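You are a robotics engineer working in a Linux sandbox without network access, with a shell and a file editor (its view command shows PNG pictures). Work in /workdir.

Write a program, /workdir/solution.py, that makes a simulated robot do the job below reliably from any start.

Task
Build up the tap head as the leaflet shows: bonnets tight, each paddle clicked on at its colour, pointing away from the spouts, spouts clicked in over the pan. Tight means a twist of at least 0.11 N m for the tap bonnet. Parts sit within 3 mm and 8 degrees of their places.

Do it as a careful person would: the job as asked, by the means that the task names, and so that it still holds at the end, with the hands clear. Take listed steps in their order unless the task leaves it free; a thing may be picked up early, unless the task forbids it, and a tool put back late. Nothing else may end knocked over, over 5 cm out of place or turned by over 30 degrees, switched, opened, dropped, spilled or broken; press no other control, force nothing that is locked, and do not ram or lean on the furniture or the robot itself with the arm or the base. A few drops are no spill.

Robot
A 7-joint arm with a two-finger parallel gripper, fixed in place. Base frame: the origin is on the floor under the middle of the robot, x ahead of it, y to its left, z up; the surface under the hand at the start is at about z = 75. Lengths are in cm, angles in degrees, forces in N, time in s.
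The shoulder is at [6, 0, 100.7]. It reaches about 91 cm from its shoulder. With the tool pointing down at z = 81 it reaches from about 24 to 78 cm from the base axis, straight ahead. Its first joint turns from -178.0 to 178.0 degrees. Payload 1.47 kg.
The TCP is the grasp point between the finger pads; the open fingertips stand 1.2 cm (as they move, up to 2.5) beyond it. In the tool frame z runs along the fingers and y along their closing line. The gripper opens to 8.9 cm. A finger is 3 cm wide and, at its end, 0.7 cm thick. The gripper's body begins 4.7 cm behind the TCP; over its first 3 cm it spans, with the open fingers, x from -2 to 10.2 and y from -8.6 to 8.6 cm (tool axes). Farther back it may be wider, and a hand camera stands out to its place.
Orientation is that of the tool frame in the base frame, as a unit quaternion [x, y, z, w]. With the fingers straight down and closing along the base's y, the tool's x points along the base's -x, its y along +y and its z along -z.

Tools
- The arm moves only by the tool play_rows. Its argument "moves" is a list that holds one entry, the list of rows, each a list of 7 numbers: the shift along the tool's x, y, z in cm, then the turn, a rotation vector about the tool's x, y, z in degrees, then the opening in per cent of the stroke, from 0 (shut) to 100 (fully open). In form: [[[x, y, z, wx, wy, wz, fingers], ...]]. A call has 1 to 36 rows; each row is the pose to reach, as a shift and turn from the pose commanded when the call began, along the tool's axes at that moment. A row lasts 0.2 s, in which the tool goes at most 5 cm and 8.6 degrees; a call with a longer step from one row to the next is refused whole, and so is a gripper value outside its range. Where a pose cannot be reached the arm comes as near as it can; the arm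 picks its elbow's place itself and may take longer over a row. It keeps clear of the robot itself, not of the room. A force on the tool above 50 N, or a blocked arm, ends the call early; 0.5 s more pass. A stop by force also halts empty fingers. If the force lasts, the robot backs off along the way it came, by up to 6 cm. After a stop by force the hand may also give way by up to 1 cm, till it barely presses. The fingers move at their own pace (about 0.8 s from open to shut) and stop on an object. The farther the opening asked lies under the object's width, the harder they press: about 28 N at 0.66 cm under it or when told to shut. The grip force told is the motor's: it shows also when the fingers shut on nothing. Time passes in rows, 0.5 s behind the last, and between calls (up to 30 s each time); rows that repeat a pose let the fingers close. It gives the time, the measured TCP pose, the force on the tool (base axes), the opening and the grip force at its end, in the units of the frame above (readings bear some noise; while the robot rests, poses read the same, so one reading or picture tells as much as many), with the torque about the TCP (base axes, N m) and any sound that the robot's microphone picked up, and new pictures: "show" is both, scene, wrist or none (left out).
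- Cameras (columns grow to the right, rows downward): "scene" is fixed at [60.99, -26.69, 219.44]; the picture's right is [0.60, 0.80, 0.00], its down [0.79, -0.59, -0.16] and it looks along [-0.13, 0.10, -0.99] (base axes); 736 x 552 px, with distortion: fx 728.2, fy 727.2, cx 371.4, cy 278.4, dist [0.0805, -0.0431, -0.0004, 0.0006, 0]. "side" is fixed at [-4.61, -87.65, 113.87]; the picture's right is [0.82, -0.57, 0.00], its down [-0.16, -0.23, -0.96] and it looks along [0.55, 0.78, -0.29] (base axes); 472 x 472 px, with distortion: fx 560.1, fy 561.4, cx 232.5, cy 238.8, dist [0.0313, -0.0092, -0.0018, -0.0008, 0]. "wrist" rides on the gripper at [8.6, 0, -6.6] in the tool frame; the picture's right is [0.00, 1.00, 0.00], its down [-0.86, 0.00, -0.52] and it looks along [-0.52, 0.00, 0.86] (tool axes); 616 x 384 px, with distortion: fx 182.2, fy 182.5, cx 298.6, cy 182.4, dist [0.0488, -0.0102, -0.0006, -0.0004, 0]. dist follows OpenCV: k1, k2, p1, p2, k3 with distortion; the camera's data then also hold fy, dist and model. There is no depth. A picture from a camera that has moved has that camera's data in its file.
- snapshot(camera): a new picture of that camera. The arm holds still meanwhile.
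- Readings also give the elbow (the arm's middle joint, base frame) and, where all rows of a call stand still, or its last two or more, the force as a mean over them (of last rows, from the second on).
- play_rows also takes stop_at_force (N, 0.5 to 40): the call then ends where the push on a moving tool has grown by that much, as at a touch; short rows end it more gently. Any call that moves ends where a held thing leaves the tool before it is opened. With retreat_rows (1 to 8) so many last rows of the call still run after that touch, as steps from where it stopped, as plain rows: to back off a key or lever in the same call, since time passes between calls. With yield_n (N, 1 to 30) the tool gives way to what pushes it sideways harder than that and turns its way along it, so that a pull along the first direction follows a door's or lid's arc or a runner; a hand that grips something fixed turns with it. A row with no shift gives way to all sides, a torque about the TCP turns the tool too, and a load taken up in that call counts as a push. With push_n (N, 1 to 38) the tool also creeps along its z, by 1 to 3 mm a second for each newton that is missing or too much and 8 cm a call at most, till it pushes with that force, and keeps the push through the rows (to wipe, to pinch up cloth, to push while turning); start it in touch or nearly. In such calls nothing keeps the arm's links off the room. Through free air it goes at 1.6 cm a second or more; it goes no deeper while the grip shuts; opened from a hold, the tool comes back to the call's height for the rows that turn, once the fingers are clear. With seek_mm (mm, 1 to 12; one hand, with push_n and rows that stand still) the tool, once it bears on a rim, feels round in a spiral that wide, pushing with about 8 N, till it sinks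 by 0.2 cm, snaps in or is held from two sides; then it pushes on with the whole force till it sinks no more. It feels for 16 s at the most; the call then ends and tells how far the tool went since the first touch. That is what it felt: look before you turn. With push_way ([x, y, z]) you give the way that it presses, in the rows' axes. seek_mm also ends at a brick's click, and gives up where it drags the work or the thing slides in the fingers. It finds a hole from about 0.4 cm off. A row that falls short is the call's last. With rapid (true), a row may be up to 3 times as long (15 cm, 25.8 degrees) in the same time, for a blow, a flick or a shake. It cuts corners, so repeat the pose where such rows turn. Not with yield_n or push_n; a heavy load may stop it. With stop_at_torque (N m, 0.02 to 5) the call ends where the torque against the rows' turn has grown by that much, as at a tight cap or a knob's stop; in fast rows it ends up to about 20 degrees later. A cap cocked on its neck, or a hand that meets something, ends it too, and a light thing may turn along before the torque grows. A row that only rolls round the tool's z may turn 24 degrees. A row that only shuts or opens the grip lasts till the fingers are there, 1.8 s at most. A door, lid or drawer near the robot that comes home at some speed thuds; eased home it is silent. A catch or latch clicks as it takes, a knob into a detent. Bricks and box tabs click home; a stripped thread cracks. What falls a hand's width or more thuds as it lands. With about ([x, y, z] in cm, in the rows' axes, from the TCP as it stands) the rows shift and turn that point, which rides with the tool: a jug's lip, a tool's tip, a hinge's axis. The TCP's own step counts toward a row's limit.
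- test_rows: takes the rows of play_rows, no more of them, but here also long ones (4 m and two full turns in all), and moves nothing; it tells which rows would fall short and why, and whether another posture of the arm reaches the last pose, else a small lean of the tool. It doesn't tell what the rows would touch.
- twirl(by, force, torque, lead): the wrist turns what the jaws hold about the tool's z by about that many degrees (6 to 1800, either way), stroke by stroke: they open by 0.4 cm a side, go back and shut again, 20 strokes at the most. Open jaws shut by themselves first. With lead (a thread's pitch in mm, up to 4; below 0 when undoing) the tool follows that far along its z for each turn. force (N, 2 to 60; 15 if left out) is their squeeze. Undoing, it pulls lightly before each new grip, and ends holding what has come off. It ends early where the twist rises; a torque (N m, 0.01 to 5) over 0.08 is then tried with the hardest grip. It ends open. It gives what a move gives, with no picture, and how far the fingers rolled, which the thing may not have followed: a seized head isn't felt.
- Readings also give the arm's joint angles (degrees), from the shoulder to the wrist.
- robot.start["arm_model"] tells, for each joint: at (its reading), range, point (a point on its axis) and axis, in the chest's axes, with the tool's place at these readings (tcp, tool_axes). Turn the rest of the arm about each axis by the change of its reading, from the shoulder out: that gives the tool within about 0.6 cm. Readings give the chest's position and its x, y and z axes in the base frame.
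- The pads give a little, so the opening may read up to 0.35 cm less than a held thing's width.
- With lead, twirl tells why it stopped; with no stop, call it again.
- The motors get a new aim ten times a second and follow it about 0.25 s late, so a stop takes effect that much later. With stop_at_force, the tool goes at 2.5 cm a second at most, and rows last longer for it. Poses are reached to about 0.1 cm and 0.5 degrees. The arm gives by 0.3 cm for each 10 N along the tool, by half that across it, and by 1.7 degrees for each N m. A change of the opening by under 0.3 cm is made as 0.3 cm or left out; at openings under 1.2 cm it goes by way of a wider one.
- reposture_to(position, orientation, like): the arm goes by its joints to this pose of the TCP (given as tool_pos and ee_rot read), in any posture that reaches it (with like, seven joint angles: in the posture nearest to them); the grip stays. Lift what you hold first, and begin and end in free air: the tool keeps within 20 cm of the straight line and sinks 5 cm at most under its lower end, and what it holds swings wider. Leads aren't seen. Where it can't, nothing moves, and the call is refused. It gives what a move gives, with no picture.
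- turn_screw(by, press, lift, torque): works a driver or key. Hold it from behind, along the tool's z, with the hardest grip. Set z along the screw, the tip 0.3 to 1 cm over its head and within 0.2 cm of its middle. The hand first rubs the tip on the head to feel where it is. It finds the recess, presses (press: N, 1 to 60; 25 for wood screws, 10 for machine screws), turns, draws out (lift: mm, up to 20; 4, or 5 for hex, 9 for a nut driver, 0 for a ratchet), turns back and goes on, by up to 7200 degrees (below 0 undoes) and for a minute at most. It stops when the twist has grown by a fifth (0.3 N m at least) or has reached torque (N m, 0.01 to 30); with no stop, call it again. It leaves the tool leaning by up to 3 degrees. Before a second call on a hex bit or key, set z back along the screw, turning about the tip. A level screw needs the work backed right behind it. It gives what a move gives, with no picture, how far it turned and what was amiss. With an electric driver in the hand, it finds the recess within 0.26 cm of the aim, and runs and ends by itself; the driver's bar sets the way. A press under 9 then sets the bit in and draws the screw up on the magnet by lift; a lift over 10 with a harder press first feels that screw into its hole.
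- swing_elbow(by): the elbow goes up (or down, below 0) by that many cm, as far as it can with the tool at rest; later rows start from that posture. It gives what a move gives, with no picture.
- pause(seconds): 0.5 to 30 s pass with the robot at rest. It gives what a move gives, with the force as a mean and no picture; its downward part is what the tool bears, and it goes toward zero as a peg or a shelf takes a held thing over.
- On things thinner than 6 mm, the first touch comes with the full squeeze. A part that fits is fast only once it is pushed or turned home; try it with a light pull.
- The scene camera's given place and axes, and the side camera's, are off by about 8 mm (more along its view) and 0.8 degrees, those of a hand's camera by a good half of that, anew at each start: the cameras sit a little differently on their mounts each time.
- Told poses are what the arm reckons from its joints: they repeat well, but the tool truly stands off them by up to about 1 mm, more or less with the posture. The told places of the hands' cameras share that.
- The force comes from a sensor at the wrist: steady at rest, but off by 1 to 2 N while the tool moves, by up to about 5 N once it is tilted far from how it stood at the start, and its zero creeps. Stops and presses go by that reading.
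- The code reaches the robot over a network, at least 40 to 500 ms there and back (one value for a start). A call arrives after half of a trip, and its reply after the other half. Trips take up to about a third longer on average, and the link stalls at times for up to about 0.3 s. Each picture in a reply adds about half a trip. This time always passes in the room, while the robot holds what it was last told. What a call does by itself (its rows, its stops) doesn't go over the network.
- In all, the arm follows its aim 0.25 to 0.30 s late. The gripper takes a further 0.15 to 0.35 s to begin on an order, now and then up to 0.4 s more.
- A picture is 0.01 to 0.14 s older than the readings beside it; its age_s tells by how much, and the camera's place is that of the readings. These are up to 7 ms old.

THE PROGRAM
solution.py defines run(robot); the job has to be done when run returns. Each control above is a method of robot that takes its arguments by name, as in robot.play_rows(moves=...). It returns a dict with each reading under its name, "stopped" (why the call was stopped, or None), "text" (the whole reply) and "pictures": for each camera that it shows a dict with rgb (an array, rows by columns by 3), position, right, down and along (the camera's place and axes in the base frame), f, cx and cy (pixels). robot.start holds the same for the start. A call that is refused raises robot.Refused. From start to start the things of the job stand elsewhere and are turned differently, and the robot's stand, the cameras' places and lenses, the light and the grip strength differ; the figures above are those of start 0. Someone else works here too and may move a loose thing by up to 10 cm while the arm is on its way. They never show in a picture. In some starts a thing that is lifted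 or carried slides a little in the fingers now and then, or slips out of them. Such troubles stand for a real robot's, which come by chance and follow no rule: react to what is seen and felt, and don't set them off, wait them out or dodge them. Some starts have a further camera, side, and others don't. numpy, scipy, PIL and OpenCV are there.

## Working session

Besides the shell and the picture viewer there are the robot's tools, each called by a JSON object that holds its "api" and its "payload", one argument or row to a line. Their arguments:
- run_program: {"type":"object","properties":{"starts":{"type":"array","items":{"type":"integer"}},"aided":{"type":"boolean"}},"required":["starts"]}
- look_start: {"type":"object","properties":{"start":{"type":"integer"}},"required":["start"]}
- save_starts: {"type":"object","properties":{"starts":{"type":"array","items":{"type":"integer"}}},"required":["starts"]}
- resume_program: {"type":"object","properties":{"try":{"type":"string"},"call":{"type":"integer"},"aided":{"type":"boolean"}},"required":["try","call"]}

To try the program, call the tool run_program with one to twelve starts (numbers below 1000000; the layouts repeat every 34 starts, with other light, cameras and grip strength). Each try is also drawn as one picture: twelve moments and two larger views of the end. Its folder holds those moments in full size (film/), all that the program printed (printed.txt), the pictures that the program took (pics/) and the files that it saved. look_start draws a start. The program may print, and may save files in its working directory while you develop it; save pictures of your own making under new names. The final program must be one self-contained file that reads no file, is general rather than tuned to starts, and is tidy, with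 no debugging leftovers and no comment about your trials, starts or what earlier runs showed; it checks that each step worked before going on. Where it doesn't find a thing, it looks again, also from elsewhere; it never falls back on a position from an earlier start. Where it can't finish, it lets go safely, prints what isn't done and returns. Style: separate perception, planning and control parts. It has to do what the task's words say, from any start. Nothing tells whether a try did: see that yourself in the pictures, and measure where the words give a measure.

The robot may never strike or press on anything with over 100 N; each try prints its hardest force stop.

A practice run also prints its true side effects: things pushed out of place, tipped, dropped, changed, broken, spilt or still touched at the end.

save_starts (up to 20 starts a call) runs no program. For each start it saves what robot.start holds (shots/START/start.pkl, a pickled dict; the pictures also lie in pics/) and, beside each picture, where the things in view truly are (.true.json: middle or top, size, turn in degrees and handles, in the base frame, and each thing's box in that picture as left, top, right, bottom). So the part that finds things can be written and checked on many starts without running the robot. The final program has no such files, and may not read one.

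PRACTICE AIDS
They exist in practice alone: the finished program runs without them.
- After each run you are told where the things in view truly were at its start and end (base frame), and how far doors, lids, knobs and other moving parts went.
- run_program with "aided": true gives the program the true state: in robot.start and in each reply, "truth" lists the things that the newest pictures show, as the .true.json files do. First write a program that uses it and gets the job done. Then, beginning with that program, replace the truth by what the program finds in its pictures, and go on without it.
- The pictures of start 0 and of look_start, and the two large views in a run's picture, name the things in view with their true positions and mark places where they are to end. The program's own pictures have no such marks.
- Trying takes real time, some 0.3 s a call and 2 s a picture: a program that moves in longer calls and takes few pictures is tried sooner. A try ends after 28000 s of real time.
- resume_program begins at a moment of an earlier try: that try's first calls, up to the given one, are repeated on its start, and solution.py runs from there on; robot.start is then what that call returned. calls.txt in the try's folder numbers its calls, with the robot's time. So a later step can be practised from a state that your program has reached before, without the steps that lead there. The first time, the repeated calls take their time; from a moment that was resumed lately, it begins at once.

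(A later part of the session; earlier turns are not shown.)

```bash
cd /workdir; cat src/30_bench.py src/50_kin.py
```

```text
# =============================================================================
# Perception: what lies on the bench
# =============================================================================

def disc(width):
    return cv2.getStructuringElement(cv2.MORPH_ELLIPSE, (width, width))


def stamp(shape, outlines, grow=0):
    image = np.zeros(shape, np.uint8)
    for points in outlines:
        cv2.fillConvexPoly(image, cv2.convexHull(np.round(points * 16).astype(np.int32)), 1, shift=4)
    return cv2.dilate(image, disc(2 * grow + 1))


def blobs(mask):
    """The (column, row) cells of each connected patch of a mask."""
    count, labels = cv2.connectedComponents(mask.astype(np.uint8))
    cells = np.argwhere(labels)
    return [cells[labels[tuple(cells.T)] == k, ::-1] for k in range(1, count)]


def steepness(view, points):
    rays = view.camera.p - points
    return rays[..., 2] / np.linalg.norm(rays, axis=-1)


def best_views(views, points, count=4):
    """The views that show some points best: whole, near and from above."""
    def worth(view):
        middle = points.mean(0)
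        shown = (view.sample(view.map("open"), points) > 0.99).mean()
        return shown ** 2 * max(steepness(view, middle) - 0.45, 0) / np.linalg.norm(view.camera.p - middle)

    return [view for view in sorted(views, key=worth, reverse=True)[:count] if worth(view) > 0]


class Grid:
    """Square cells over the station, laid out along the head's axes."""
    STEP = 0.2
    HALF = np.array([36.0, 62.0])
    SHAPE = tuple(2 * round(half / 0.2) + 1 for half in HALF)

    def __init__(self, head):
        self.frame = head.spot(-5, 0, 0)

    def cells(self, points):
        """(column, row) of some points."""
        return ((self.frame.local(points)[..., :2] + self.HALF) / self.STEP)[..., ::-1]

    def place(self, cell, yaw=0.0):
        return self.frame @ Pose.flat(*(np.asarray(cell)[::-1] * self.STEP - self.HALF), 0.0, yaw)

    def cover(self, solids, grow=0.0):
        return stamp(self.SHAPE, [self.cells(solid) for solid in solids], round(grow / self.STEP)) > 0


class Ground(Grid):
    """The footprints of all things: the cells where no good view sees wood. What is explained gets erased."""

    def __init__(self, views, head):
        super().__init__(head)
        self.views = views
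        points = plane_grid(self.frame.raised(0.8), *self.HALF, self.STEP)
        self.pixels = [view.project(points).astype(np.float32) for view in views]
        worth = np.array([lookup(view.map("open"), pixels) * steepness(view, points)
                          for view, pixels in zip(views, self.pixels)])
        self.order = np.argsort(-worth, 0)[:4]
        self.usable = np.take_along_axis(worth, self.order, 0) > 0.5
        self.explained = [np.zeros(view.rgb.shape[:2], np.uint8) for view in views]

        self.solid = np.where(self.usable, self.layers("solid"), 1.0).min(0).astype(np.float32)
        self.dark = np.where(self.usable, self.layers("dark"), 1.0).min(0).astype(np.float32)
        shine = np.where(self.usable, self.layers("shine"), np.nan)
        self.shine = np.nan_to_num(np.sort(shine, 0)[1]).astype(np.float32)
        self.colour = colour_masks(self.layers("tint")[0] * self.usable[0, ..., None])
        floor = (self.solid > 0.5).mean(1) > 0.9
        self.bench = np.convolve(floor, np.ones(7), "same")[:, None] == 0
        self.solid *= self.bench * ~tape_cells(self.colour["yellow"] & (self.solid > 0.3))

    def layers(self, name, images=None):
        """A pixel map as each cell's best views show it."""
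        images = images or [view.map(name) for view in self.views]
        layers = np.array([lookup(image, pixels) for image, pixels in zip(images, self.pixels)])
        return np.take_along_axis(layers, self.order.reshape(self.order.shape + (1,) * (layers.ndim - 3)), 0)

    def erase(self, solids):
        for view, explained in zip(self.views, self.explained):
            explained |= view.paint(solids, 2)
        hidden = (self.layers(None, self.explained) > 0) | ~self.usable
        self.solid[hidden.all(0) & self.usable[0] | self.cover(solids, 0.3)] = 0.0

    def heights(self):
        """How high the things not yet explained may be: low in front, and as steep as a leaflet at the back."""
        footprints = cv2.morphologyEx(((self.solid > 0.5) & self.usable[0]).astype(np.uint8), cv2.MORPH_OPEN, disc(9))
        back = np.arange(self.SHAPE[0]) * self.STEP - self.HALF[0] - 7.0
        return (footprints * np.clip(1.75 * back, 5.0, 27.0)[:, None]).astype(np.float32)

    def best_match(self, kind, evidence):
        """The pose at which a long thing's footprint stands out best, and how well."""
        evidence = cv2.morphologyEx(evidence, cv2.MORPH_CLOSE, disc(5))[::2, ::2]
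        best = (0.0, None)
        for yaw in range(0, 180, 3):
            inside = stamp((73, 73), [(kind.solids[0] @ about_z(yaw).T)[:, 1::-1] * 0.95 / (2 * self.STEP) + 36])
            band = cv2.dilate(inside, disc(7)) - cv2.dilate(inside, disc(3))
            _, score, _, cell = cv2.minMaxLoc(cv2.filter2D(evidence, -1, inside / inside.sum() - band / band.sum()))
            if score > best[0]:
                best = (score, self.place(2 * np.array(cell), yaw))
        return best

    def patches(self, colour, smallest, largest):
        """The middle of each footprint of a colour and an area, turned along its length."""
        mask = cv2.morphologyEx(self.solid * self.colour[colour], cv2.MORPH_CLOSE, disc(5))
        found = []
        for cells in blobs(cv2.blur(mask, (3, 3)) > 0.35):
            if smallest < len(cells) * self.STEP ** 2 < largest:
                along = np.linalg.svd(cells - cells.mean(0), full_matrices=False)[2][0]
                found.append(self.place(cells.mean(0), heading(along[::-1])))
        return found

    def glints(self, barred):
        """(strength, place) of small spots that shine like chrome, outside of some barred cells."""
        lines = np.maximum(*(cv2.morphologyEx(self.shine, cv2.MORPH_OPEN, np.ones(shape, np.uint8))
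                             for shape in ((1, 17), (17, 1))))
        spots = cv2.GaussianBlur(self.shine - lines, (0, 0), 2.2)
        peaks = (spots == cv2.dilate(spots, disc(13))) & (spots > 0.03) & self.bench & ~barred
        return [(float(spots[row, column]), self.place((column, row))) for row, column in np.argwhere(peaks)]


def tape_cells(yellow):
    """The cells of long yellow lines, but for those on which something yellow lies."""
    yellow = yellow.astype(np.uint8)
    lines = cv2.dilate((yellow.mean(0, keepdims=True) > 0.35).astype(np.uint8), np.ones((1, 3), np.uint8))
    beside = cv2.morphologyEx(yellow * (1 - lines), cv2.MORPH_OPEN, np.ones((3, 2), np.uint8))
    return (yellow * lines * (1 - cv2.dilate(beside, np.ones((1, 21), np.uint8)))) > 0


def colour_masks(tint):
    u, v = np.moveaxis(tint, -1, 0)
    return {"red": v > 1.5, "orange": (v > 0.25) & (v <= 1.5), "yellow": (u > 1.2) & (v < -0.1),
            "blue": u < -0.9, "grey": (u > -0.9) & (u < 1.2) & (np.abs(v) <= 0.25)}


def settle(kind, guesses, views, shift=0.5, spin=8.0):
    """The thing at the best of some guessed poses, after fitting."""
    best = Thing(kind, guesses[0])
    for guess in guesses:
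        thing = Thing(kind, guess)
        seen = best_views(views, np.vstack(thing.solids)[::3])
        if seen:
            thing.pose, thing.support = fit_outline(kind, guess, seen, on_bench(kind, thing.upright, shift, spin))
            best = max(best, thing, key=lambda t: t.support)
    return best


def find_leaflet(ground):
    """The leaflet, in slices: it leans back at 60 degrees from its front edge."""
    solid = cv2.morphologyEx((ground.solid > 0.5).astype(np.uint8), cv2.MORPH_OPEN, np.ones((25, 25), np.uint8))
    columns = np.abs(np.arange(Grid.SHAPE[1]) * Grid.STEP - Grid.HALF[1]) < STATION_HALF_WIDTH - 2
    cells = max(blobs(solid * columns * (np.arange(Grid.SHAPE[0]) > Grid.SHAPE[0] // 2)[:, None]), key=len, default=[])
    if len(cells) * Grid.STEP ** 2 < 300:
        return []
    front = np.array([(c, cells[cells[:, 0] == c, 1].min()) for c in np.unique(cells[:, 0])])
    dy, dx, *middle = cv2.fitLine(front[10:-10].astype(np.float32), cv2.DIST_WELSCH, 0, 0.01, 0.01).ravel()
    edge = ground.place(middle, heading([dx * np.sign(dy), abs(dy)]) - 90)
    spread = edge.local([ground.place(cell).p for cell in front])
    sides = spread[np.abs(spread[:, 0]) < 2, 1]
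    slices = [box((x, 22.0), (sides.min() - 0.2, sides.max() + 0.2), (0, 1.75 * (x + 0.6))) for x in np.arange(0, 15, 0.5)]
    return [Thing(Kind("leaflet", slices, []), edge)]


def find_long_things(ground, wanted):
    """The pan and the grille, if they are still loose, and the two dark holders."""
    things = []
    for kinds in ((PAN,), (RACK, PEG_PLATE), (RACK, PEG_PLATE), (GRILLE,)):
        kinds = [kind for kind in kinds if kind in wanted and kind not in [thing.kind for thing in things]]
        if kinds:
            evidence = {PAN: ground.solid * (1 - ground.dark), GRILLE: np.maximum(ground.solid, ground.dark * ground.bench)}
            score, guess = ground.best_match(kinds[0], evidence.get(kinds[0], ground.solid))
            thing = max((settle(kind, [guess], ground.views, 0.8, 3.0) for kind in kinds), key=lambda t: t.support)
            if score > 0.5 and thing.support > 0.25:
                things.append(thing)
                ground.erase(thing.solids)
                ground.dark[ground.cover(thing.solids, 1.0)] = 0.0
    return things


def find_spouts(rack, views):
    """The spouts that stand in a rack."""
    found = []
    arch = np.array([[x, 0, z] for x, z in SPOUT_PATH[3:-1]])
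    for hole in RACK_HOLES:
        guesses = [rack.pose @ Pose.flat(0, hole, 0.1, yaw) @ Pose(np.zeros(3), turn([0, -SPOUT_LEAN, 0]))
                   for yaw in range(0, 360, 10)]
        seen = best_views(views, guesses[0].p + ring(4, 7, 8), 6)
        shine = [np.mean([view.sample(view.map("shine"), pose.at(arch)) for view in seen]) for pose in guesses]
        pose, support = fit_outline(SPOUT, guesses[int(np.argmax(shine))], seen, [(np.zeros(3), 8 * UP)])
        if support > 0.22:
            found.append(Thing(SPOUT, pose, support=support))
    return found


def floor_height(point, things):
    """The level that a small part at some place must be resting on."""
    tops = [BENCH_Z]
    for thing in things:
        if thing.kind in (TAP_HEAD, PEG_PLATE, RACK, GRILLE):
            spot = thing.pose.local(point)[:2]
            tops += [thing.pose.p[2] + solid[:, 2].max() for solid in thing.kind.solids
                     if (solid.min(0)[:2] < spot).all() and (spot < solid.max(0)[:2]).all()]
    return max(tops)


def find_springs(ground, things):
    """Whatever shines like a spring. Only a close look tells for sure, and whether it stands or lies."""
    head = things[0]
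    barred = [solid for thing in things[1:] if thing.kind is not PEG_PLATE for solid in thing.solids]
    barred += [head.pose.at(BLOCK), head.pose.at(LUGS)]
    footprints = cv2.blur(ground.solid, (5, 5))
    found = []
    for strength, spot in ground.glints(ground.cover(barred, 0.3)):
        floor = floor_height(spot.p, things)
        if floor > BENCH_Z or lookup(footprints, ground.cells(spot.p[None]))[0] > 0.4:
            spring = settle(SPRING, [spot.at_height(floor)], ground.views)
            found.append(replace(spring, support=spring.support + strength))
    return [spring for spring in found if spring.support > 0.24]


@dataclass
class Stock:
    """What is known to be on the bench."""
    head: Head
    fixed: list                                  # the tap head and what has been fitted to it
    loose: list = field(default_factory=list)
    unknown: np.ndarray = None                   # heights of all else, on the Grid

    @property
    def things(self):
        return self.fixed + self.loose

    def beyond_tape(self, pose):
        return abs(self.head.pose.local(pose.p)[1]) - STATION_HALF_WIDTH

    def update(self, views):
        """Finds all things in and near the station anew."""
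        ground = Ground(views, self.head)
        ground.erase([solid for thing in self.fixed for solid in thing.solids])
        self.loose = find_leaflet(ground)
        ground.erase([solid for thing in self.loose for solid in thing.solids[::6]])
        self.loose += find_long_things(ground, {PAN, GRILLE, RACK, PEG_PLATE} - {thing.kind for thing in self.fixed})
        self.loose += [spout for rack in self.loose if rack.kind is RACK for spout in find_spouts(rack, views)]

        def keep(thing, least, colour=""):
            if thing.support > least and self.beyond_tape(thing.pose) < 10:
                self.loose.append(replace(thing, colour=colour))
                ground.erase(thing.solids)

        for colour in COLOURS:
            for spot in ground.patches(colour, 2.0, 20.0):
                guesses = [spot @ Pose.flat(0, 0, 0, yaw) @ Pose.flat(-1.7, 0, 0) for yaw in (0, 180)]
                keep(settle(PADDLE, guesses, views, 0.8, 15.0), 0.45, colour)
        for spot in ground.patches("orange", 0.4, 4.0):
            keep(settle(PLUNGER, [spot], views), 0.33)
        for spot in ground.patches("grey", 4.0, 12.0):
            keep(settle(BONNET, [spot], views), 0.4)
        for spring in find_springs(ground, self.things):
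            keep(spring, 0.0)
        self.unknown = ground.heights()

    def refit(self, thing, views, shift):
        """Fits a loose part's pose to close views. Gives how well the last of them bears it out."""
        if thing.kind is SPOUT:
            rack = min((t for t in self.loose if t.kind is RACK), key=lambda t: np.linalg.norm(t.pose.p - thing.pose.p))
            hole = rack.pose.inverse() @ thing.pose
            rack.pose, _ = fit_outline(RACK, rack.pose, views, on_bench(RACK, True, shift, 3.0))
            thing.pose, _ = fit_outline(SPOUT, rack.pose @ hole, views, [(np.zeros(3), 8 * UP)])
        else:
            spin = 3.0 if thing.kind in (PAN, GRILLE) else 10.0
            thing.pose, _ = fit_outline(thing.kind, thing.pose, views, on_bench(thing.kind, thing.upright, shift, spin))
        thing.support = fit_outline(thing.kind, thing.pose, views[-1:], on_bench(thing.kind, True, 0.08, 0.3), 1)[1]
        return thing.support


# =============================================================================
# Planning: the arm's reach and its paths
# =============================================================================

class Kinematics:
    """The arm as robot.start describes it, taken with its elbow up."""

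    def __init__(self, start):
        model = start["arm_model"]
        chest = Pose(np.array(start["chest position"], float), np.array(start["chest axes"], float).T)
        self.zero = np.array(model["at"], float)
        self.limits = np.array(model["range"], float)
        self.points = chest.at(model["point"])
        self.axes = np.array(model["axis"], float) @ chest.R.T
        self.tool = chest @ Pose(np.array(model["tcp"], float), np.array(model["tool_axes"], float).T)
        self.shoulder = self.points[0]

    def forward(self, angles):
        """The tool's pose, and each joint's point and axis."""
        moved = Pose(np.zeros(3), np.eye(3))
        points, axes = [], []
        for point, axis, change in zip(self.points, self.axes, angles - self.zero):
            points.append(moved.at(point))
            axes.append(moved.R @ axis)
            rotation = turn(axis * change)
            moved = moved @ Pose(point - rotation @ point, rotation)
        return moved @ self.tool, np.array(points), np.array(axes)

    def polar(self, pose):
        """[radius, azimuth, height, lean x, lean y, twist] of a tool pose, seen from the shoulder."""
        offset = pose.p - self.shoulder
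        azimuth = heading(offset)
        R = about_z(-azimuth) @ pose.R
        across = np.cross(-UP, R[:, 2])
        lean = np.degrees(np.arctan2(np.linalg.norm(across), -R[2, 2])) * across / (np.linalg.norm(across) + 1e-12)
        twist = heading((turn(-lean) @ R @ TOOL_DOWN)[:, 0]) % 360
        return np.array([np.hypot(*offset[:2]), azimuth, pose.p[2], lean[0], lean[1], twist])

    def from_polar(self, values):
        radius, azimuth, z, lean_x, lean_y, twist = values
        swing = about_z(azimuth)
        return Pose(np.r_[(self.shoulder + radius * swing[:, 0])[:2], z],
                    swing @ turn([lean_x, lean_y, 0.0]) @ tool_axes(twist))

    def solve(self, pose):
        """Joint angles for a pose, clear of the joints' ends and of full stretch, or None."""
        radius, azimuth, *_, twist = self.polar(pose)
        angles = np.array([azimuth, radius - 35.0, 0.0, 190.0 - 1.6 * radius, 0.0, 55.0, 180.0 - twist])
        freedom = np.array([1.0, 1.0, 0.2, 1.0, 1.0, 1.0, 1.0])
        margin = np.array([7.0, 7.0, 7.0, 1.0, 7.0, 7.0, 7.0])
        for _ in range(25):
            tool, points, axes = self.forward(angles)
            error = np.r_[pose.p - tool.p, 20 * np.radians(turn_vector(pose.R @ tool.R.T))]
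            if np.linalg.norm(error) < 0.1:
                inside = (angles > self.limits[:, 0] + margin) & (angles < self.limits[:, 1] - margin)
                return angles if inside.all() and angles[3] > 38 and abs(angles[4]) < 100 and angles[5] > 18 else None
            jacobian = np.hstack([np.cross(axes, tool.p - points), 20 * axes]).T * freedom
            step = np.degrees(jacobian.T @ np.linalg.solve(jacobian @ jacobian.T + 0.5 * np.eye(6), error))
            angles = angles + freedom * step * min(1.0, 25 / np.abs(step).max())
        return None

    def may_reach(self, pose):
        """A quick first test: how far from the shoulder the wrist would have to be."""
        return np.linalg.norm(pose.at([0, 0, -24.7]) - self.shoulder) < 76.0

    def reaches(self, *poses):
        return all(self.solve(pose) is not None for pose in poses)

    def within(self, pose, inner, outer):
        """A pose brought to between two distances from the robot; there the tool needs no lean."""
        values = self.polar(pose)
        if not inner <= values[0] <= outer:
            values[0] = np.clip(values[0], inner, outer)
            values[3:5] *= 0.5
        return self.from_polar(values)

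    def sweep(self, stations, wrist):
        """Poses along arcs round the shoulder, through some stations, that keep the wrist within its range."""
        values = [self.polar(pose) for pose in stations]
        values[0][5] += 360 * round((180 - wrist - values[0][5]) / 360)
        for k in range(1, len(values) // 2):
            values[k][5] = values[0][5] + wrap(values[k][5] - values[0][5])
        poses = []
        for a, b in zip(values, values[1:]):
            b[1] = a[1] + wrap(b[1] - a[1])
            size = np.abs(b - a) @ [1 / 2, max(a[0], b[0]) / 110, 1 / 2, 1 / 3, 1 / 3, 1 / 3]
            count = int(size + 0.999)
            poses += [self.from_polar(a + (b - a) * k / count) for k in range(1, count + 1)]
        return poses or stations[-1:]


def line(start, goal, step=2.0):
    """Poses along a straight move."""
    shift, spin = goal.p - start.p, turn_vector(goal.R @ start.R.T)
    count = int(max(np.linalg.norm(shift) / step, np.linalg.norm(spin) / 3.0) + 0.999)
    return [Pose(start.p + shift * k / count, turn(spin * k / count) @ start.R) for k in range(1, count + 1)]


def cornered(*legs):
    """One path of several legs; the pose between two legs is given twice, so that it is met."""
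    return [pose for leg in legs for pose in leg + leg[-1:]][:-1]
```

```bash
cd /workdir; cat src/55_plan.py src/70_arm.py
```

```text
# =============================================================================
# Planning: free space, grasps and routes
# =============================================================================

def skin(solids, spacing):
    """Points spread over the surface of some convex solids."""
    points = []
    for solid in solids:
        lattice = box(*(np.linspace(a, b, 2 + int((b - a) / spacing)) for a, b in zip(solid.min(0), solid.max(0))))
        faces = ConvexHull(solid).equations
        depth = (lattice @ faces[:, :3].T + faces[:, 3]).max(1)
        points += [solid, lattice[(depth < 1e-6) & (depth > -0.4 * spacing)]]
    return np.vstack(points)


@lru_cache(maxsize=None)
def hand_points(opening):
    """Points on the fingers, and on the rest of the hand, in the tool frame."""
    solids = finger_solids(opening)
    return skin(solids[0:2] + solids[3:5], 0.6), skin([solids[2], solids[5]] + HAND_BODY, 1.6)


class Space(Grid):
    """How high things stand on the bench, and how far points stay from them."""
    MARGINS = np.array([0.0, 0.2, 0.4, 0.8, 1.4, 2.2])
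    COLUMN = 12.0                                # radius kept free round the robot's own column

    def __init__(self, stock, shoulder, without):
        super().__init__(stock.head)
        self.shoulder = shoulder
        self.heights = np.zeros(self.SHAPE, np.float32)
        solids = [solid for thing in stock.things if thing is not without for solid in thing.solids]
        for solid in sorted(solids, key=lambda solid: solid[:, 2].max()):
            hull = cv2.convexHull(np.round(self.cells(solid) * 16).astype(np.int32))
            cv2.fillConvexPoly(self.heights, hull, float(solid[:, 2].max() - self.frame.p[2]), shift=4)
        own = self.cover(without.solids if without else [], 1.2)
        self.heights = np.maximum(self.heights, stock.unknown * ~own)
        self.grown = [cv2.dilate(self.heights, disc(2 * round(margin / self.STEP) + 1)) for margin in self.MARGINS]

    def room(self, points, floor=-np.inf, coarse=True):
        """How far the nearest of some points stays from all that rises over a floor."""
        cells = np.round(self.cells(points)).astype(int)
        index = tuple(np.clip(cells[..., 1 - k], 0, self.SHAPE[k] - 1) for k in (0, 1))
        room = np.full(points.shape[:-1], -1.0)
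        for margin, grown in list(zip(self.MARGINS, self.grown))[3 * coarse:]:
            tops = grown[index] + self.frame.p[2]
            room = np.maximum(room, np.minimum(np.where(tops > floor + 0.1, points[..., 2] - tops, 9.0), margin + 0.1))
        column = np.linalg.norm((points - self.shoulder)[..., :2], axis=-1) - self.COLUMN
        return np.minimum(room, np.where(points[..., 2] < self.shoulder[2] - 8, column, 9.0)).min(-1)

    def free_spots(self):
        """Places on the bench, inside the station, with nothing near."""
        free = cv2.distanceTransform((self.heights < 0.2).astype(np.uint8), cv2.DIST_L2, 5) * self.STEP
        spots = [self.frame.at([x, y, 0]) for x in np.arange(-16, 14, 2.0) for y in np.arange(-36, 37, 2.0)]
        return [(spot, float(lookup(free, self.cells(spot[None]))[0])) for spot in spots
                if 36 < np.linalg.norm((spot - self.shoulder)[:2]) < 62]


@dataclass(frozen=True)
class Hold:
    """How a sort of part is taken when it stands upright."""
    width: float                                 # between the pads
    tips: float                                  # height of the fingertips over its foot
    squeeze: float                               # how far under its width the jaws are sent
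    yaws: tuple                                  # headings of the tool in the part's frame
    pitches: tuple
    offsets: tuple = (0.0,)                      # of the part from the middle of the pads
    slack: tuple = (0,)                          # turns that the closing jaws may give it
    at: float = 0.0                              # where along its x it is taken


ALL_ROUND = tuple(range(0, 360, 10))
LEANS = (0, 12, -12, 24, 36, 48)
HOLDS = {                                        # the first is for fitting it, a second only for setting it elsewhere
    PAN: [Hold(5.6, 1.0, 0.7, (90, 270), (0, 10, -10))],
    GRILLE: [Hold(0.6, 1.9, 0.6, (0, 180), (0, 10, -10, 20, -20)),
             Hold(4.7, 0.5, 0.7, (90, 270), (0, 10, -10))],
    PLUNGER: [Hold(0.6, 2.6, 0.6, ALL_ROUND, LEANS, (0.0, 0.6, -0.6, -1.0))],
    SPRING: [Hold(1.4, 0.7, 0.35, ALL_ROUND, LEANS, (0.0, 0.5, -0.5, 0.8, -0.8, 1.1, -1.1))],
    BONNET: [Hold(3.14, 0.4, 0.7, ALL_ROUND, LEANS, (0.0, 0.5, -0.5, -0.9))],
    PADDLE: [Hold(2.16, 0.3, 0.7, (180, 173, 187, 0, 7, -7), LEANS + (-24,), (0.0, 0.5, -0.5, -0.9)),
             Hold(1.6, 0.2, 0.7, (0, 180), LEANS + (-24,), (0.0, -0.5, -1.0), at=3.2)],
    SPOUT: [Hold(1.0, 4.9, 1.0, (180,), (0,), slack=(0, 8, -8, 16, -16))],
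}


@dataclass(frozen=True)
class Grasp:
    tool: Pose                                   # the tool in the part's frame, once it is held
    width: float
    squeeze: float
    opening: float                               # on the way down to it
    cost: float
    rest: np.ndarray                             # how the part is turned when set down from this grasp
    slack: float = 0.0
    fits: bool = False                           # good enough to fit the part with

    def on(self, pose):
        """Where the tool goes to take a part at a pose."""
        return Pose(pose.p, about_z(self.slack) @ pose.R) @ self.tool


def pinch(yaw, pitch, offset, tips, width):
    """The tool round the vertical through the origin, with the lowest corner of its pads at a height."""
    R = tool_axes(yaw, pitch)
    end = np.array([offset, 0.0, fingertip_reach(width)])
    lowest = np.array([-1.5 * np.sign(pitch), 0.0, end[2]])
    return Pose(np.r_[-(R @ end)[:2], tips - (R @ lowest)[2]], R)


def pad_rise(pitch, offset):
    """How much higher than their lowest corner the pads meet a part."""
    return (1.5 + offset * np.sign(pitch)) * abs(np.sin(np.radians(pitch)))


@lru_cache(maxsize=None)
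def upright_grasps(kind):
    grasps = []
    for rank, hold in enumerate(HOLDS[kind]):
        for yaw, pitch, offset, slack in product(hold.yaws, hold.pitches, hold.offsets, hold.slack):
            rise = pad_rise(pitch, offset)
            if rise < 0.55:
                tool = pinch(yaw, pitch, offset, max(hold.tips - 0.4 * rise, 0.15), hold.width).shifted([hold.at, 0, 0])
                skew = 0 if kind.round else abs(wrap(4 * yaw)) / 4
                cost = 4 * rank + abs(pitch) / 15 + abs(offset) + (abs(slack) + skew) / 15
                grasps += [Grasp(tool, hold.width, hold.squeeze, hold.width + gap, cost + (1.6 - gap) / 2,
                                 np.eye(3), slack, fits=rank == 0) for gap in (1.6, 0.7)]
    return grasps


def lying_spring_grasps(spring):
    """By its sides, from which the hand can tip it upright, or else any way, to bring it into the open."""
    centre = spring.middle
    frame = spring.pose.inverse() @ Pose.flat(*centre[:2], centre[2] - 0.7, heading(spring.pose.R[:, 2]))
    grasps = []
    for yaw, pitch, offset, tips, gap in product(range(0, 360, 15), LEANS, (-1.0, -0.5, 0.0, 0.5, 1.0),
                                                 (0.12, 0.4, 0.75), (1.6, 0.7)):
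        width = 1.4 * abs(np.cos(np.radians(yaw))) + 1.5 * abs(np.sin(np.radians(yaw)))
        if tips + pad_rise(pitch, offset) < (1.0 if yaw % 180 == 90 else 0.5):
            tool = frame @ pinch(yaw, pitch, offset, tips, width)
            tips_up = yaw % 180 == 0 and pitch == 0 and offset < 0
            cost = abs(pitch) / 15 + tips + (1.6 - gap) / 2 + 2 * (yaw % 90 > 0)
            cost += offset + 1.0 if tips_up else 4.0 + abs(offset)
            rest = tool_axes(0, 62 if tips_up else pitch) @ tool.R.T
            grasps.append(Grasp(tool, width, width - 1.05, width + gap, cost, rest))
    return grasps


class Planner:
    """Plans for the bench as it is known, leaving out the part in question."""

    def __init__(self, kinematics, stock, without=None):
        self.kin = kinematics
        self.space = Space(stock, kinematics.shoulder, without)

    def strain(self, pose, opening, floor):
        """What a tool pose costs for want of room; infinite where the hand would touch something."""
        fingers, body = hand_points(round(opening, 1))
        body_room = self.space.room(pose.at(body))
        finger_room = self.space.room(pose.at(fingers), floor, coarse=False)
        if body_room < 0.3 or finger_room < 0.04:
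            return np.inf
        return 4 * max(0.9 - finger_room, 0) + 0.6 * (2.3 - body_room) ** 2 + (self.kin.polar(pose)[5] / 180 - 1) ** 2

    def reaches(self, *poses):
        """Whether the arm gets to some poses with its wrist clear of things."""
        for pose in poses:
            angles = self.kin.solve(pose)
            if angles is None or self.space.room(self.kin.forward(angles)[1][4] + ring(6.0, -6.0)) < 0.5:
                return False
        return True

    def grasps(self, thing):
        """The grasps of a part that have room and are in reach, the best first."""
        options = upright_grasps(thing.kind) if thing.upright else lying_spring_grasps(thing)
        floor = np.vstack(thing.solids)[:, 2].min()
        queue = [(grasp.cost, False, k) for k, grasp in enumerate(options)]
        heapq.heapify(queue)
        while queue:
            cost, weighed, k = heapq.heappop(queue)
            pose = options[k].on(thing.pose)
            if weighed:
                if self.reaches(pose, hover_over(thing, pose)):
                    yield options[k]
            elif self.kin.may_reach(pose):
                strain = self.strain(pose, options[k].opening, floor)
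                if np.isfinite(strain):
                    heapq.heappush(queue, (cost + strain, True, k))

    def best_goal(self, grasp, goals, lift):
        """Of some (cost, pose) for a held part, the best that the hand can bring it down to, or None."""
        ranked = [(cost + self.strain(pose @ grasp.tool, grasp.width + 0.8, np.inf), pose) for cost, pose in goals]
        for cost, pose in sorted(ranked, key=lambda entry: entry[0]):
            if np.isfinite(cost) and self.reaches(pose @ grasp.tool, (pose @ grasp.tool).raised(lift)):
                return pose
        return None

    def to_place(self, thing, place):
        """(grasp, the part's pose at its place) for fitting it in one go, or None."""
        turns = range(0, 360, 15) if thing.kind.round else (0, 180) if thing.kind in (PAN, GRILLE) else (0,)
        goals = [(0.0, place @ Pose.flat(0, 0, 0, yaw)) for yaw in turns]
        for grasp in islice(self.grasps(thing), 30 if thing.upright else 0):
            goal = grasp.fits and self.best_goal(grasp, goals, 6.0)
            if goal:
                return grasp, goal
        return None

    def to_free_spot(self, thing):
        """(grasp, the part's pose on a free spot) for setting it down where it is easier to take, or None."""
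        for grasp in islice(self.grasps(thing), 8):
            goal = self.free_spot(thing.kind, grasp, thing.pose.p)
            if goal:
                return grasp, goal
        return None

    def free_spot(self, kind, grasp, near):
        """A pose on the bench, not far from some point, for a part held in a grasp."""
        points = skin(kind.solids, 1.0) @ grasp.rest.T
        points -= points[:, 2].min() * UP
        foot = -(np.vstack(kind.solids) @ grasp.rest.T)[:, 2].min() * UP
        spots = [(np.linalg.norm(spot - near) / 25 + max(8 - free, 0), spot)
                 for spot, free in self.space.free_spots() if free > 3 and np.linalg.norm((spot - near)[:2]) > 3]
        for _, spot in sorted(spots, key=lambda entry: entry[0])[:60:3]:
            goals = []
            for yaw in range(-180, 180, 20):
                spin = about_z(heading(spot - self.kin.shoulder) + yaw)
                if self.space.room(spot + points @ spin.T, spot[2]) > 1.4:
                    goals.append((0 if kind.round else abs(yaw) / 60, Pose(spot + foot, spin @ grasp.rest)))
            goal = self.best_goal(grasp, goals, 6.0)
            if goal:
                return goal
        return None

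    def lookout(self, point, height, axes, mount):
        """A tool pose with the hand camera some height over a point, turned as near to some axes as can be."""
        outward = unit((point - self.kin.shoulder) * [1, 1, 0])
        turned = [axes] + [tool_axes(heading(outward) + 180 + yaw, pitch)
                           for pitch in (5, 20, 40) for yaw in (0, 45, -45, 90, -90)]
        options = [(np.linalg.norm(turn_vector(R @ axes.T)) / 60 + abs(back) / 3 + rise / 4,
                    Pose(point + (height + rise) * UP - back * outward - R @ mount.p, R))
                   for R in turned for back in (0, 3, -3, 6, -6, 10, 15) for rise in (0, 3, 7)]
        for _, pose in sorted(options, key=lambda entry: entry[0]):
            x, y, z = (pose @ mount).local(point)
            if abs(y) < 0.75 * z and abs(x) < z and self.kin.may_reach(pose) and self.clear([pose], [FULL_OPENING]) \
                    and self.reaches(pose):
                return pose
        raise Trouble("no pose to look from")

    def clear(self, poses, openings, load=()):
        """Whether the hand, at some openings and with the points of its load, keeps well off all things."""
        hands = [hand_points(round(opening, 1)) for opening in openings]
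        points = np.vstack([fingers[::3] for fingers, _ in hands] + [hands[-1][1], *load])
        return all(self.space.room(pose.at(points)) > 1.45 for pose in poses)

    def route(self, start, goal, wrist, openings, load=()):
        """A path that goes up as far as needed, sweeps round the robot and comes straight down."""
        for height, (inner, outer) in product((0, 10, 13, 17, 22, 28, 34), ((0, 99), (34, 64), (40, 52))):
            ends = [pose.at_height(max(pose.p[2], BENCH_Z + height)) for pose in (start, goal)]
            vias = [self.kin.within(pose, inner, outer) for pose in ends]
            for first, last in ((ends[0], ends[1]), (start, ends[1]), (ends[0], goal), (start, goal)):
                sweep = self.kin.sweep([first, *vias, last], wrist)
                if self.clear(sweep[::-1], sorted(openings), load) and self.reaches(first, *sweep[::-4]):
                    return cornered(line(start, first), sweep, line(last, goal))
        raise Trouble("no free way for the arm")


def hover_over(thing, grasp_pose):
    """The pose above a grasp from which the hand camera sees the part beyond the fingertips."""
    tips = grasp_pose.at([0, 0, 2.5])[2]
    return grasp_pose.raised(thing.top + 4.0 - tips)


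# =============================================================================
# Control: the arm
# =============================================================================

class Arm:
    """Turns poses in the base frame into calls of the robot, and keeps track of what it was told."""

    def __init__(self, robot):
        self.robot = robot
        self.reading = robot.start
        self.kinematics = Kinematics(robot.start)
        self.aim = told_tool(robot.start)
        self.grip = FULL_OPENING
        self.mounts = [self.aim.inverse() @ told_camera(robot.start["pictures"]["wrist"])]
        self.rig = Rig(self.mounts[0])
        self.sounds = []

    @property
    def pose(self):
        return told_tool(self.reading)

    @property
    def opening(self):
        return self.reading["opening"]

    @property
    def wrist(self):
        return self.reading["joint angles"][6]

    @property
    def force(self):
        return np.array(self.reading.get("mean force", self.reading["ft_force"]), float)

    def call(self, control, **arguments):
        """Any control that gives readings. True if it ran to its end."""
        try:
            self.reading = getattr(self.robot, control)(**arguments)
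        except self.robot.Refused as refusal:
            raise Trouble(f"{control} was refused: {refusal}") from None
        self.aim = self.pose
        self.sounds += [text for text in self.reading["text"].splitlines() if text.startswith("heard")]
        return not self.reading["stopped"]

    def look(self):
        """A picture. Its told place is steadier than the readings, so the aim is taken from it."""
        view = View(self.robot.snapshot(camera="wrist")["pictures"]["wrist"], self.opening, self.rig)
        self.mounts.append(self.pose.inverse() @ view.told)
        self.rig.mount = Pose(np.median([mount.p for mount in self.mounts], 0),
                              Rotation.from_matrix([mount.R for mount in self.mounts]).mean().as_matrix())
        self.aim = view.tool
        return view

    def row(self, pose):
        relative = self.aim.inverse() @ pose
        return np.r_[relative.p, turn_vector(relative.R), np.clip(100 * self.grip / FULL_OPENING, 0, 100)]

    def play(self, poses, **options):
        """One call of play_rows. True if it ran to its end."""
        whole = self.call("play_rows", moves=[[self.row(pose).tolist() for pose in poses]], **options)
        if whole and not {"push_n", "yield_n"} & set(options):
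            self.aim = poses[-1]
        return whole

    def follow(self, poses, speed=4.6):
        """Runs through a path in free air in few calls; a pose given twice is a corner to be met."""
        path = list(poses)
        while path:
            if len(path) > 6:
                self.raise_elbow()
            rows, last = [], np.zeros(6)
            while path and len(rows) < 35 and np.linalg.norm(last[3:]) < 150:
                pose = path.pop(0)
                while path and path[0] is not pose and (not rows or rows[-1] is not pose):
                    step = self.row(path[0])[:6] - last
                    if np.linalg.norm(step[:3]) > speed or np.linalg.norm(step[3:]) > 8.0:
                        break
                    pose = path.pop(0)
                rows.append(pose)
                last = self.row(pose)[:6]
            if not self.play(rows + rows[-1:] * (not path)):
                raise Trouble("the arm was stopped: " + str(self.reading["stopped"]))
            off = self.aim.inverse() @ self.pose
            if np.linalg.norm(off.p) > 0.3 or np.linalg.norm(turn_vector(off.R)) > 0.8:
                self.aim = self.pose
                if np.linalg.norm(off.p) > 1.5 or np.linalg.norm(turn_vector(off.R)) > 5:
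                    raise Trouble("the arm fell short of a pose")

    def move(self, goal, speed=4.6):
        self.follow(line(self.aim, goal, min(speed, 2.0) / 1.01), speed)

    def fly(self, goal, height):
        """Up to a height that clears everything, round to the goal and down to it."""
        start, above = (pose.at_height(max(height, pose.p[2])) for pose in (self.aim, goal))
        self.follow(cornered(line(self.aim, start), self.kinematics.sweep([start, above], self.wrist), line(above, goal)))

    def feel(self, goal, step=0.15, force=3.0):
        """Creeps to a pose. True if it met something on the way."""
        poses = line(self.aim, goal, step)
        return not all(self.play(poses[k:k + 36], stop_at_force=force) for k in range(0, len(poses), 36))

        self.grip = max(opening, 0.0)
        self.play([self.aim] * 3)

    def press(self, force, rows=4, **options):
        """Pushes straight down with a force."""
        self.play([self.aim] * rows, push_n=force, push_way=(self.aim.R.T @ -UP).tolist(), **options)

    def roll(self, angle, step, **options):
        """Turns the tool round its own axis. Gives how far it got."""
        before, count = self.wrist, int(np.ceil(abs(angle) / step))
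        rows = [[0, 0, 0, 0, 0, angle * k / count, self.row(self.aim)[6]] for k in range(1, count + 1)]
        start = self.pose
        self.call("play_rows", moves=[rows], **options)
        turned = heading((start.inverse() @ self.pose).R[:, 0])
        return turned + 360 * round((self.wrist - before - turned) / 360)

    def raise_elbow(self):
        """Brings the elbow back on top once it has wandered, so that no joint nears its end."""
        if abs(self.reading["joint angles"][2]) > 40:
            aim = self.aim
            self.call("swing_elbow", by=25)
            self.aim = aim

    def reposture(self, goal):
        """Goes by the joints to a pose high in the air, in the posture that the plans count on."""
        angles = self.kinematics.solve(goal)
        self.call("reposture_to", position=goal.p.tolist(), orientation=Rotation.from_matrix(goal.R).as_quat().tolist(),
                  like=angles.tolist())
```

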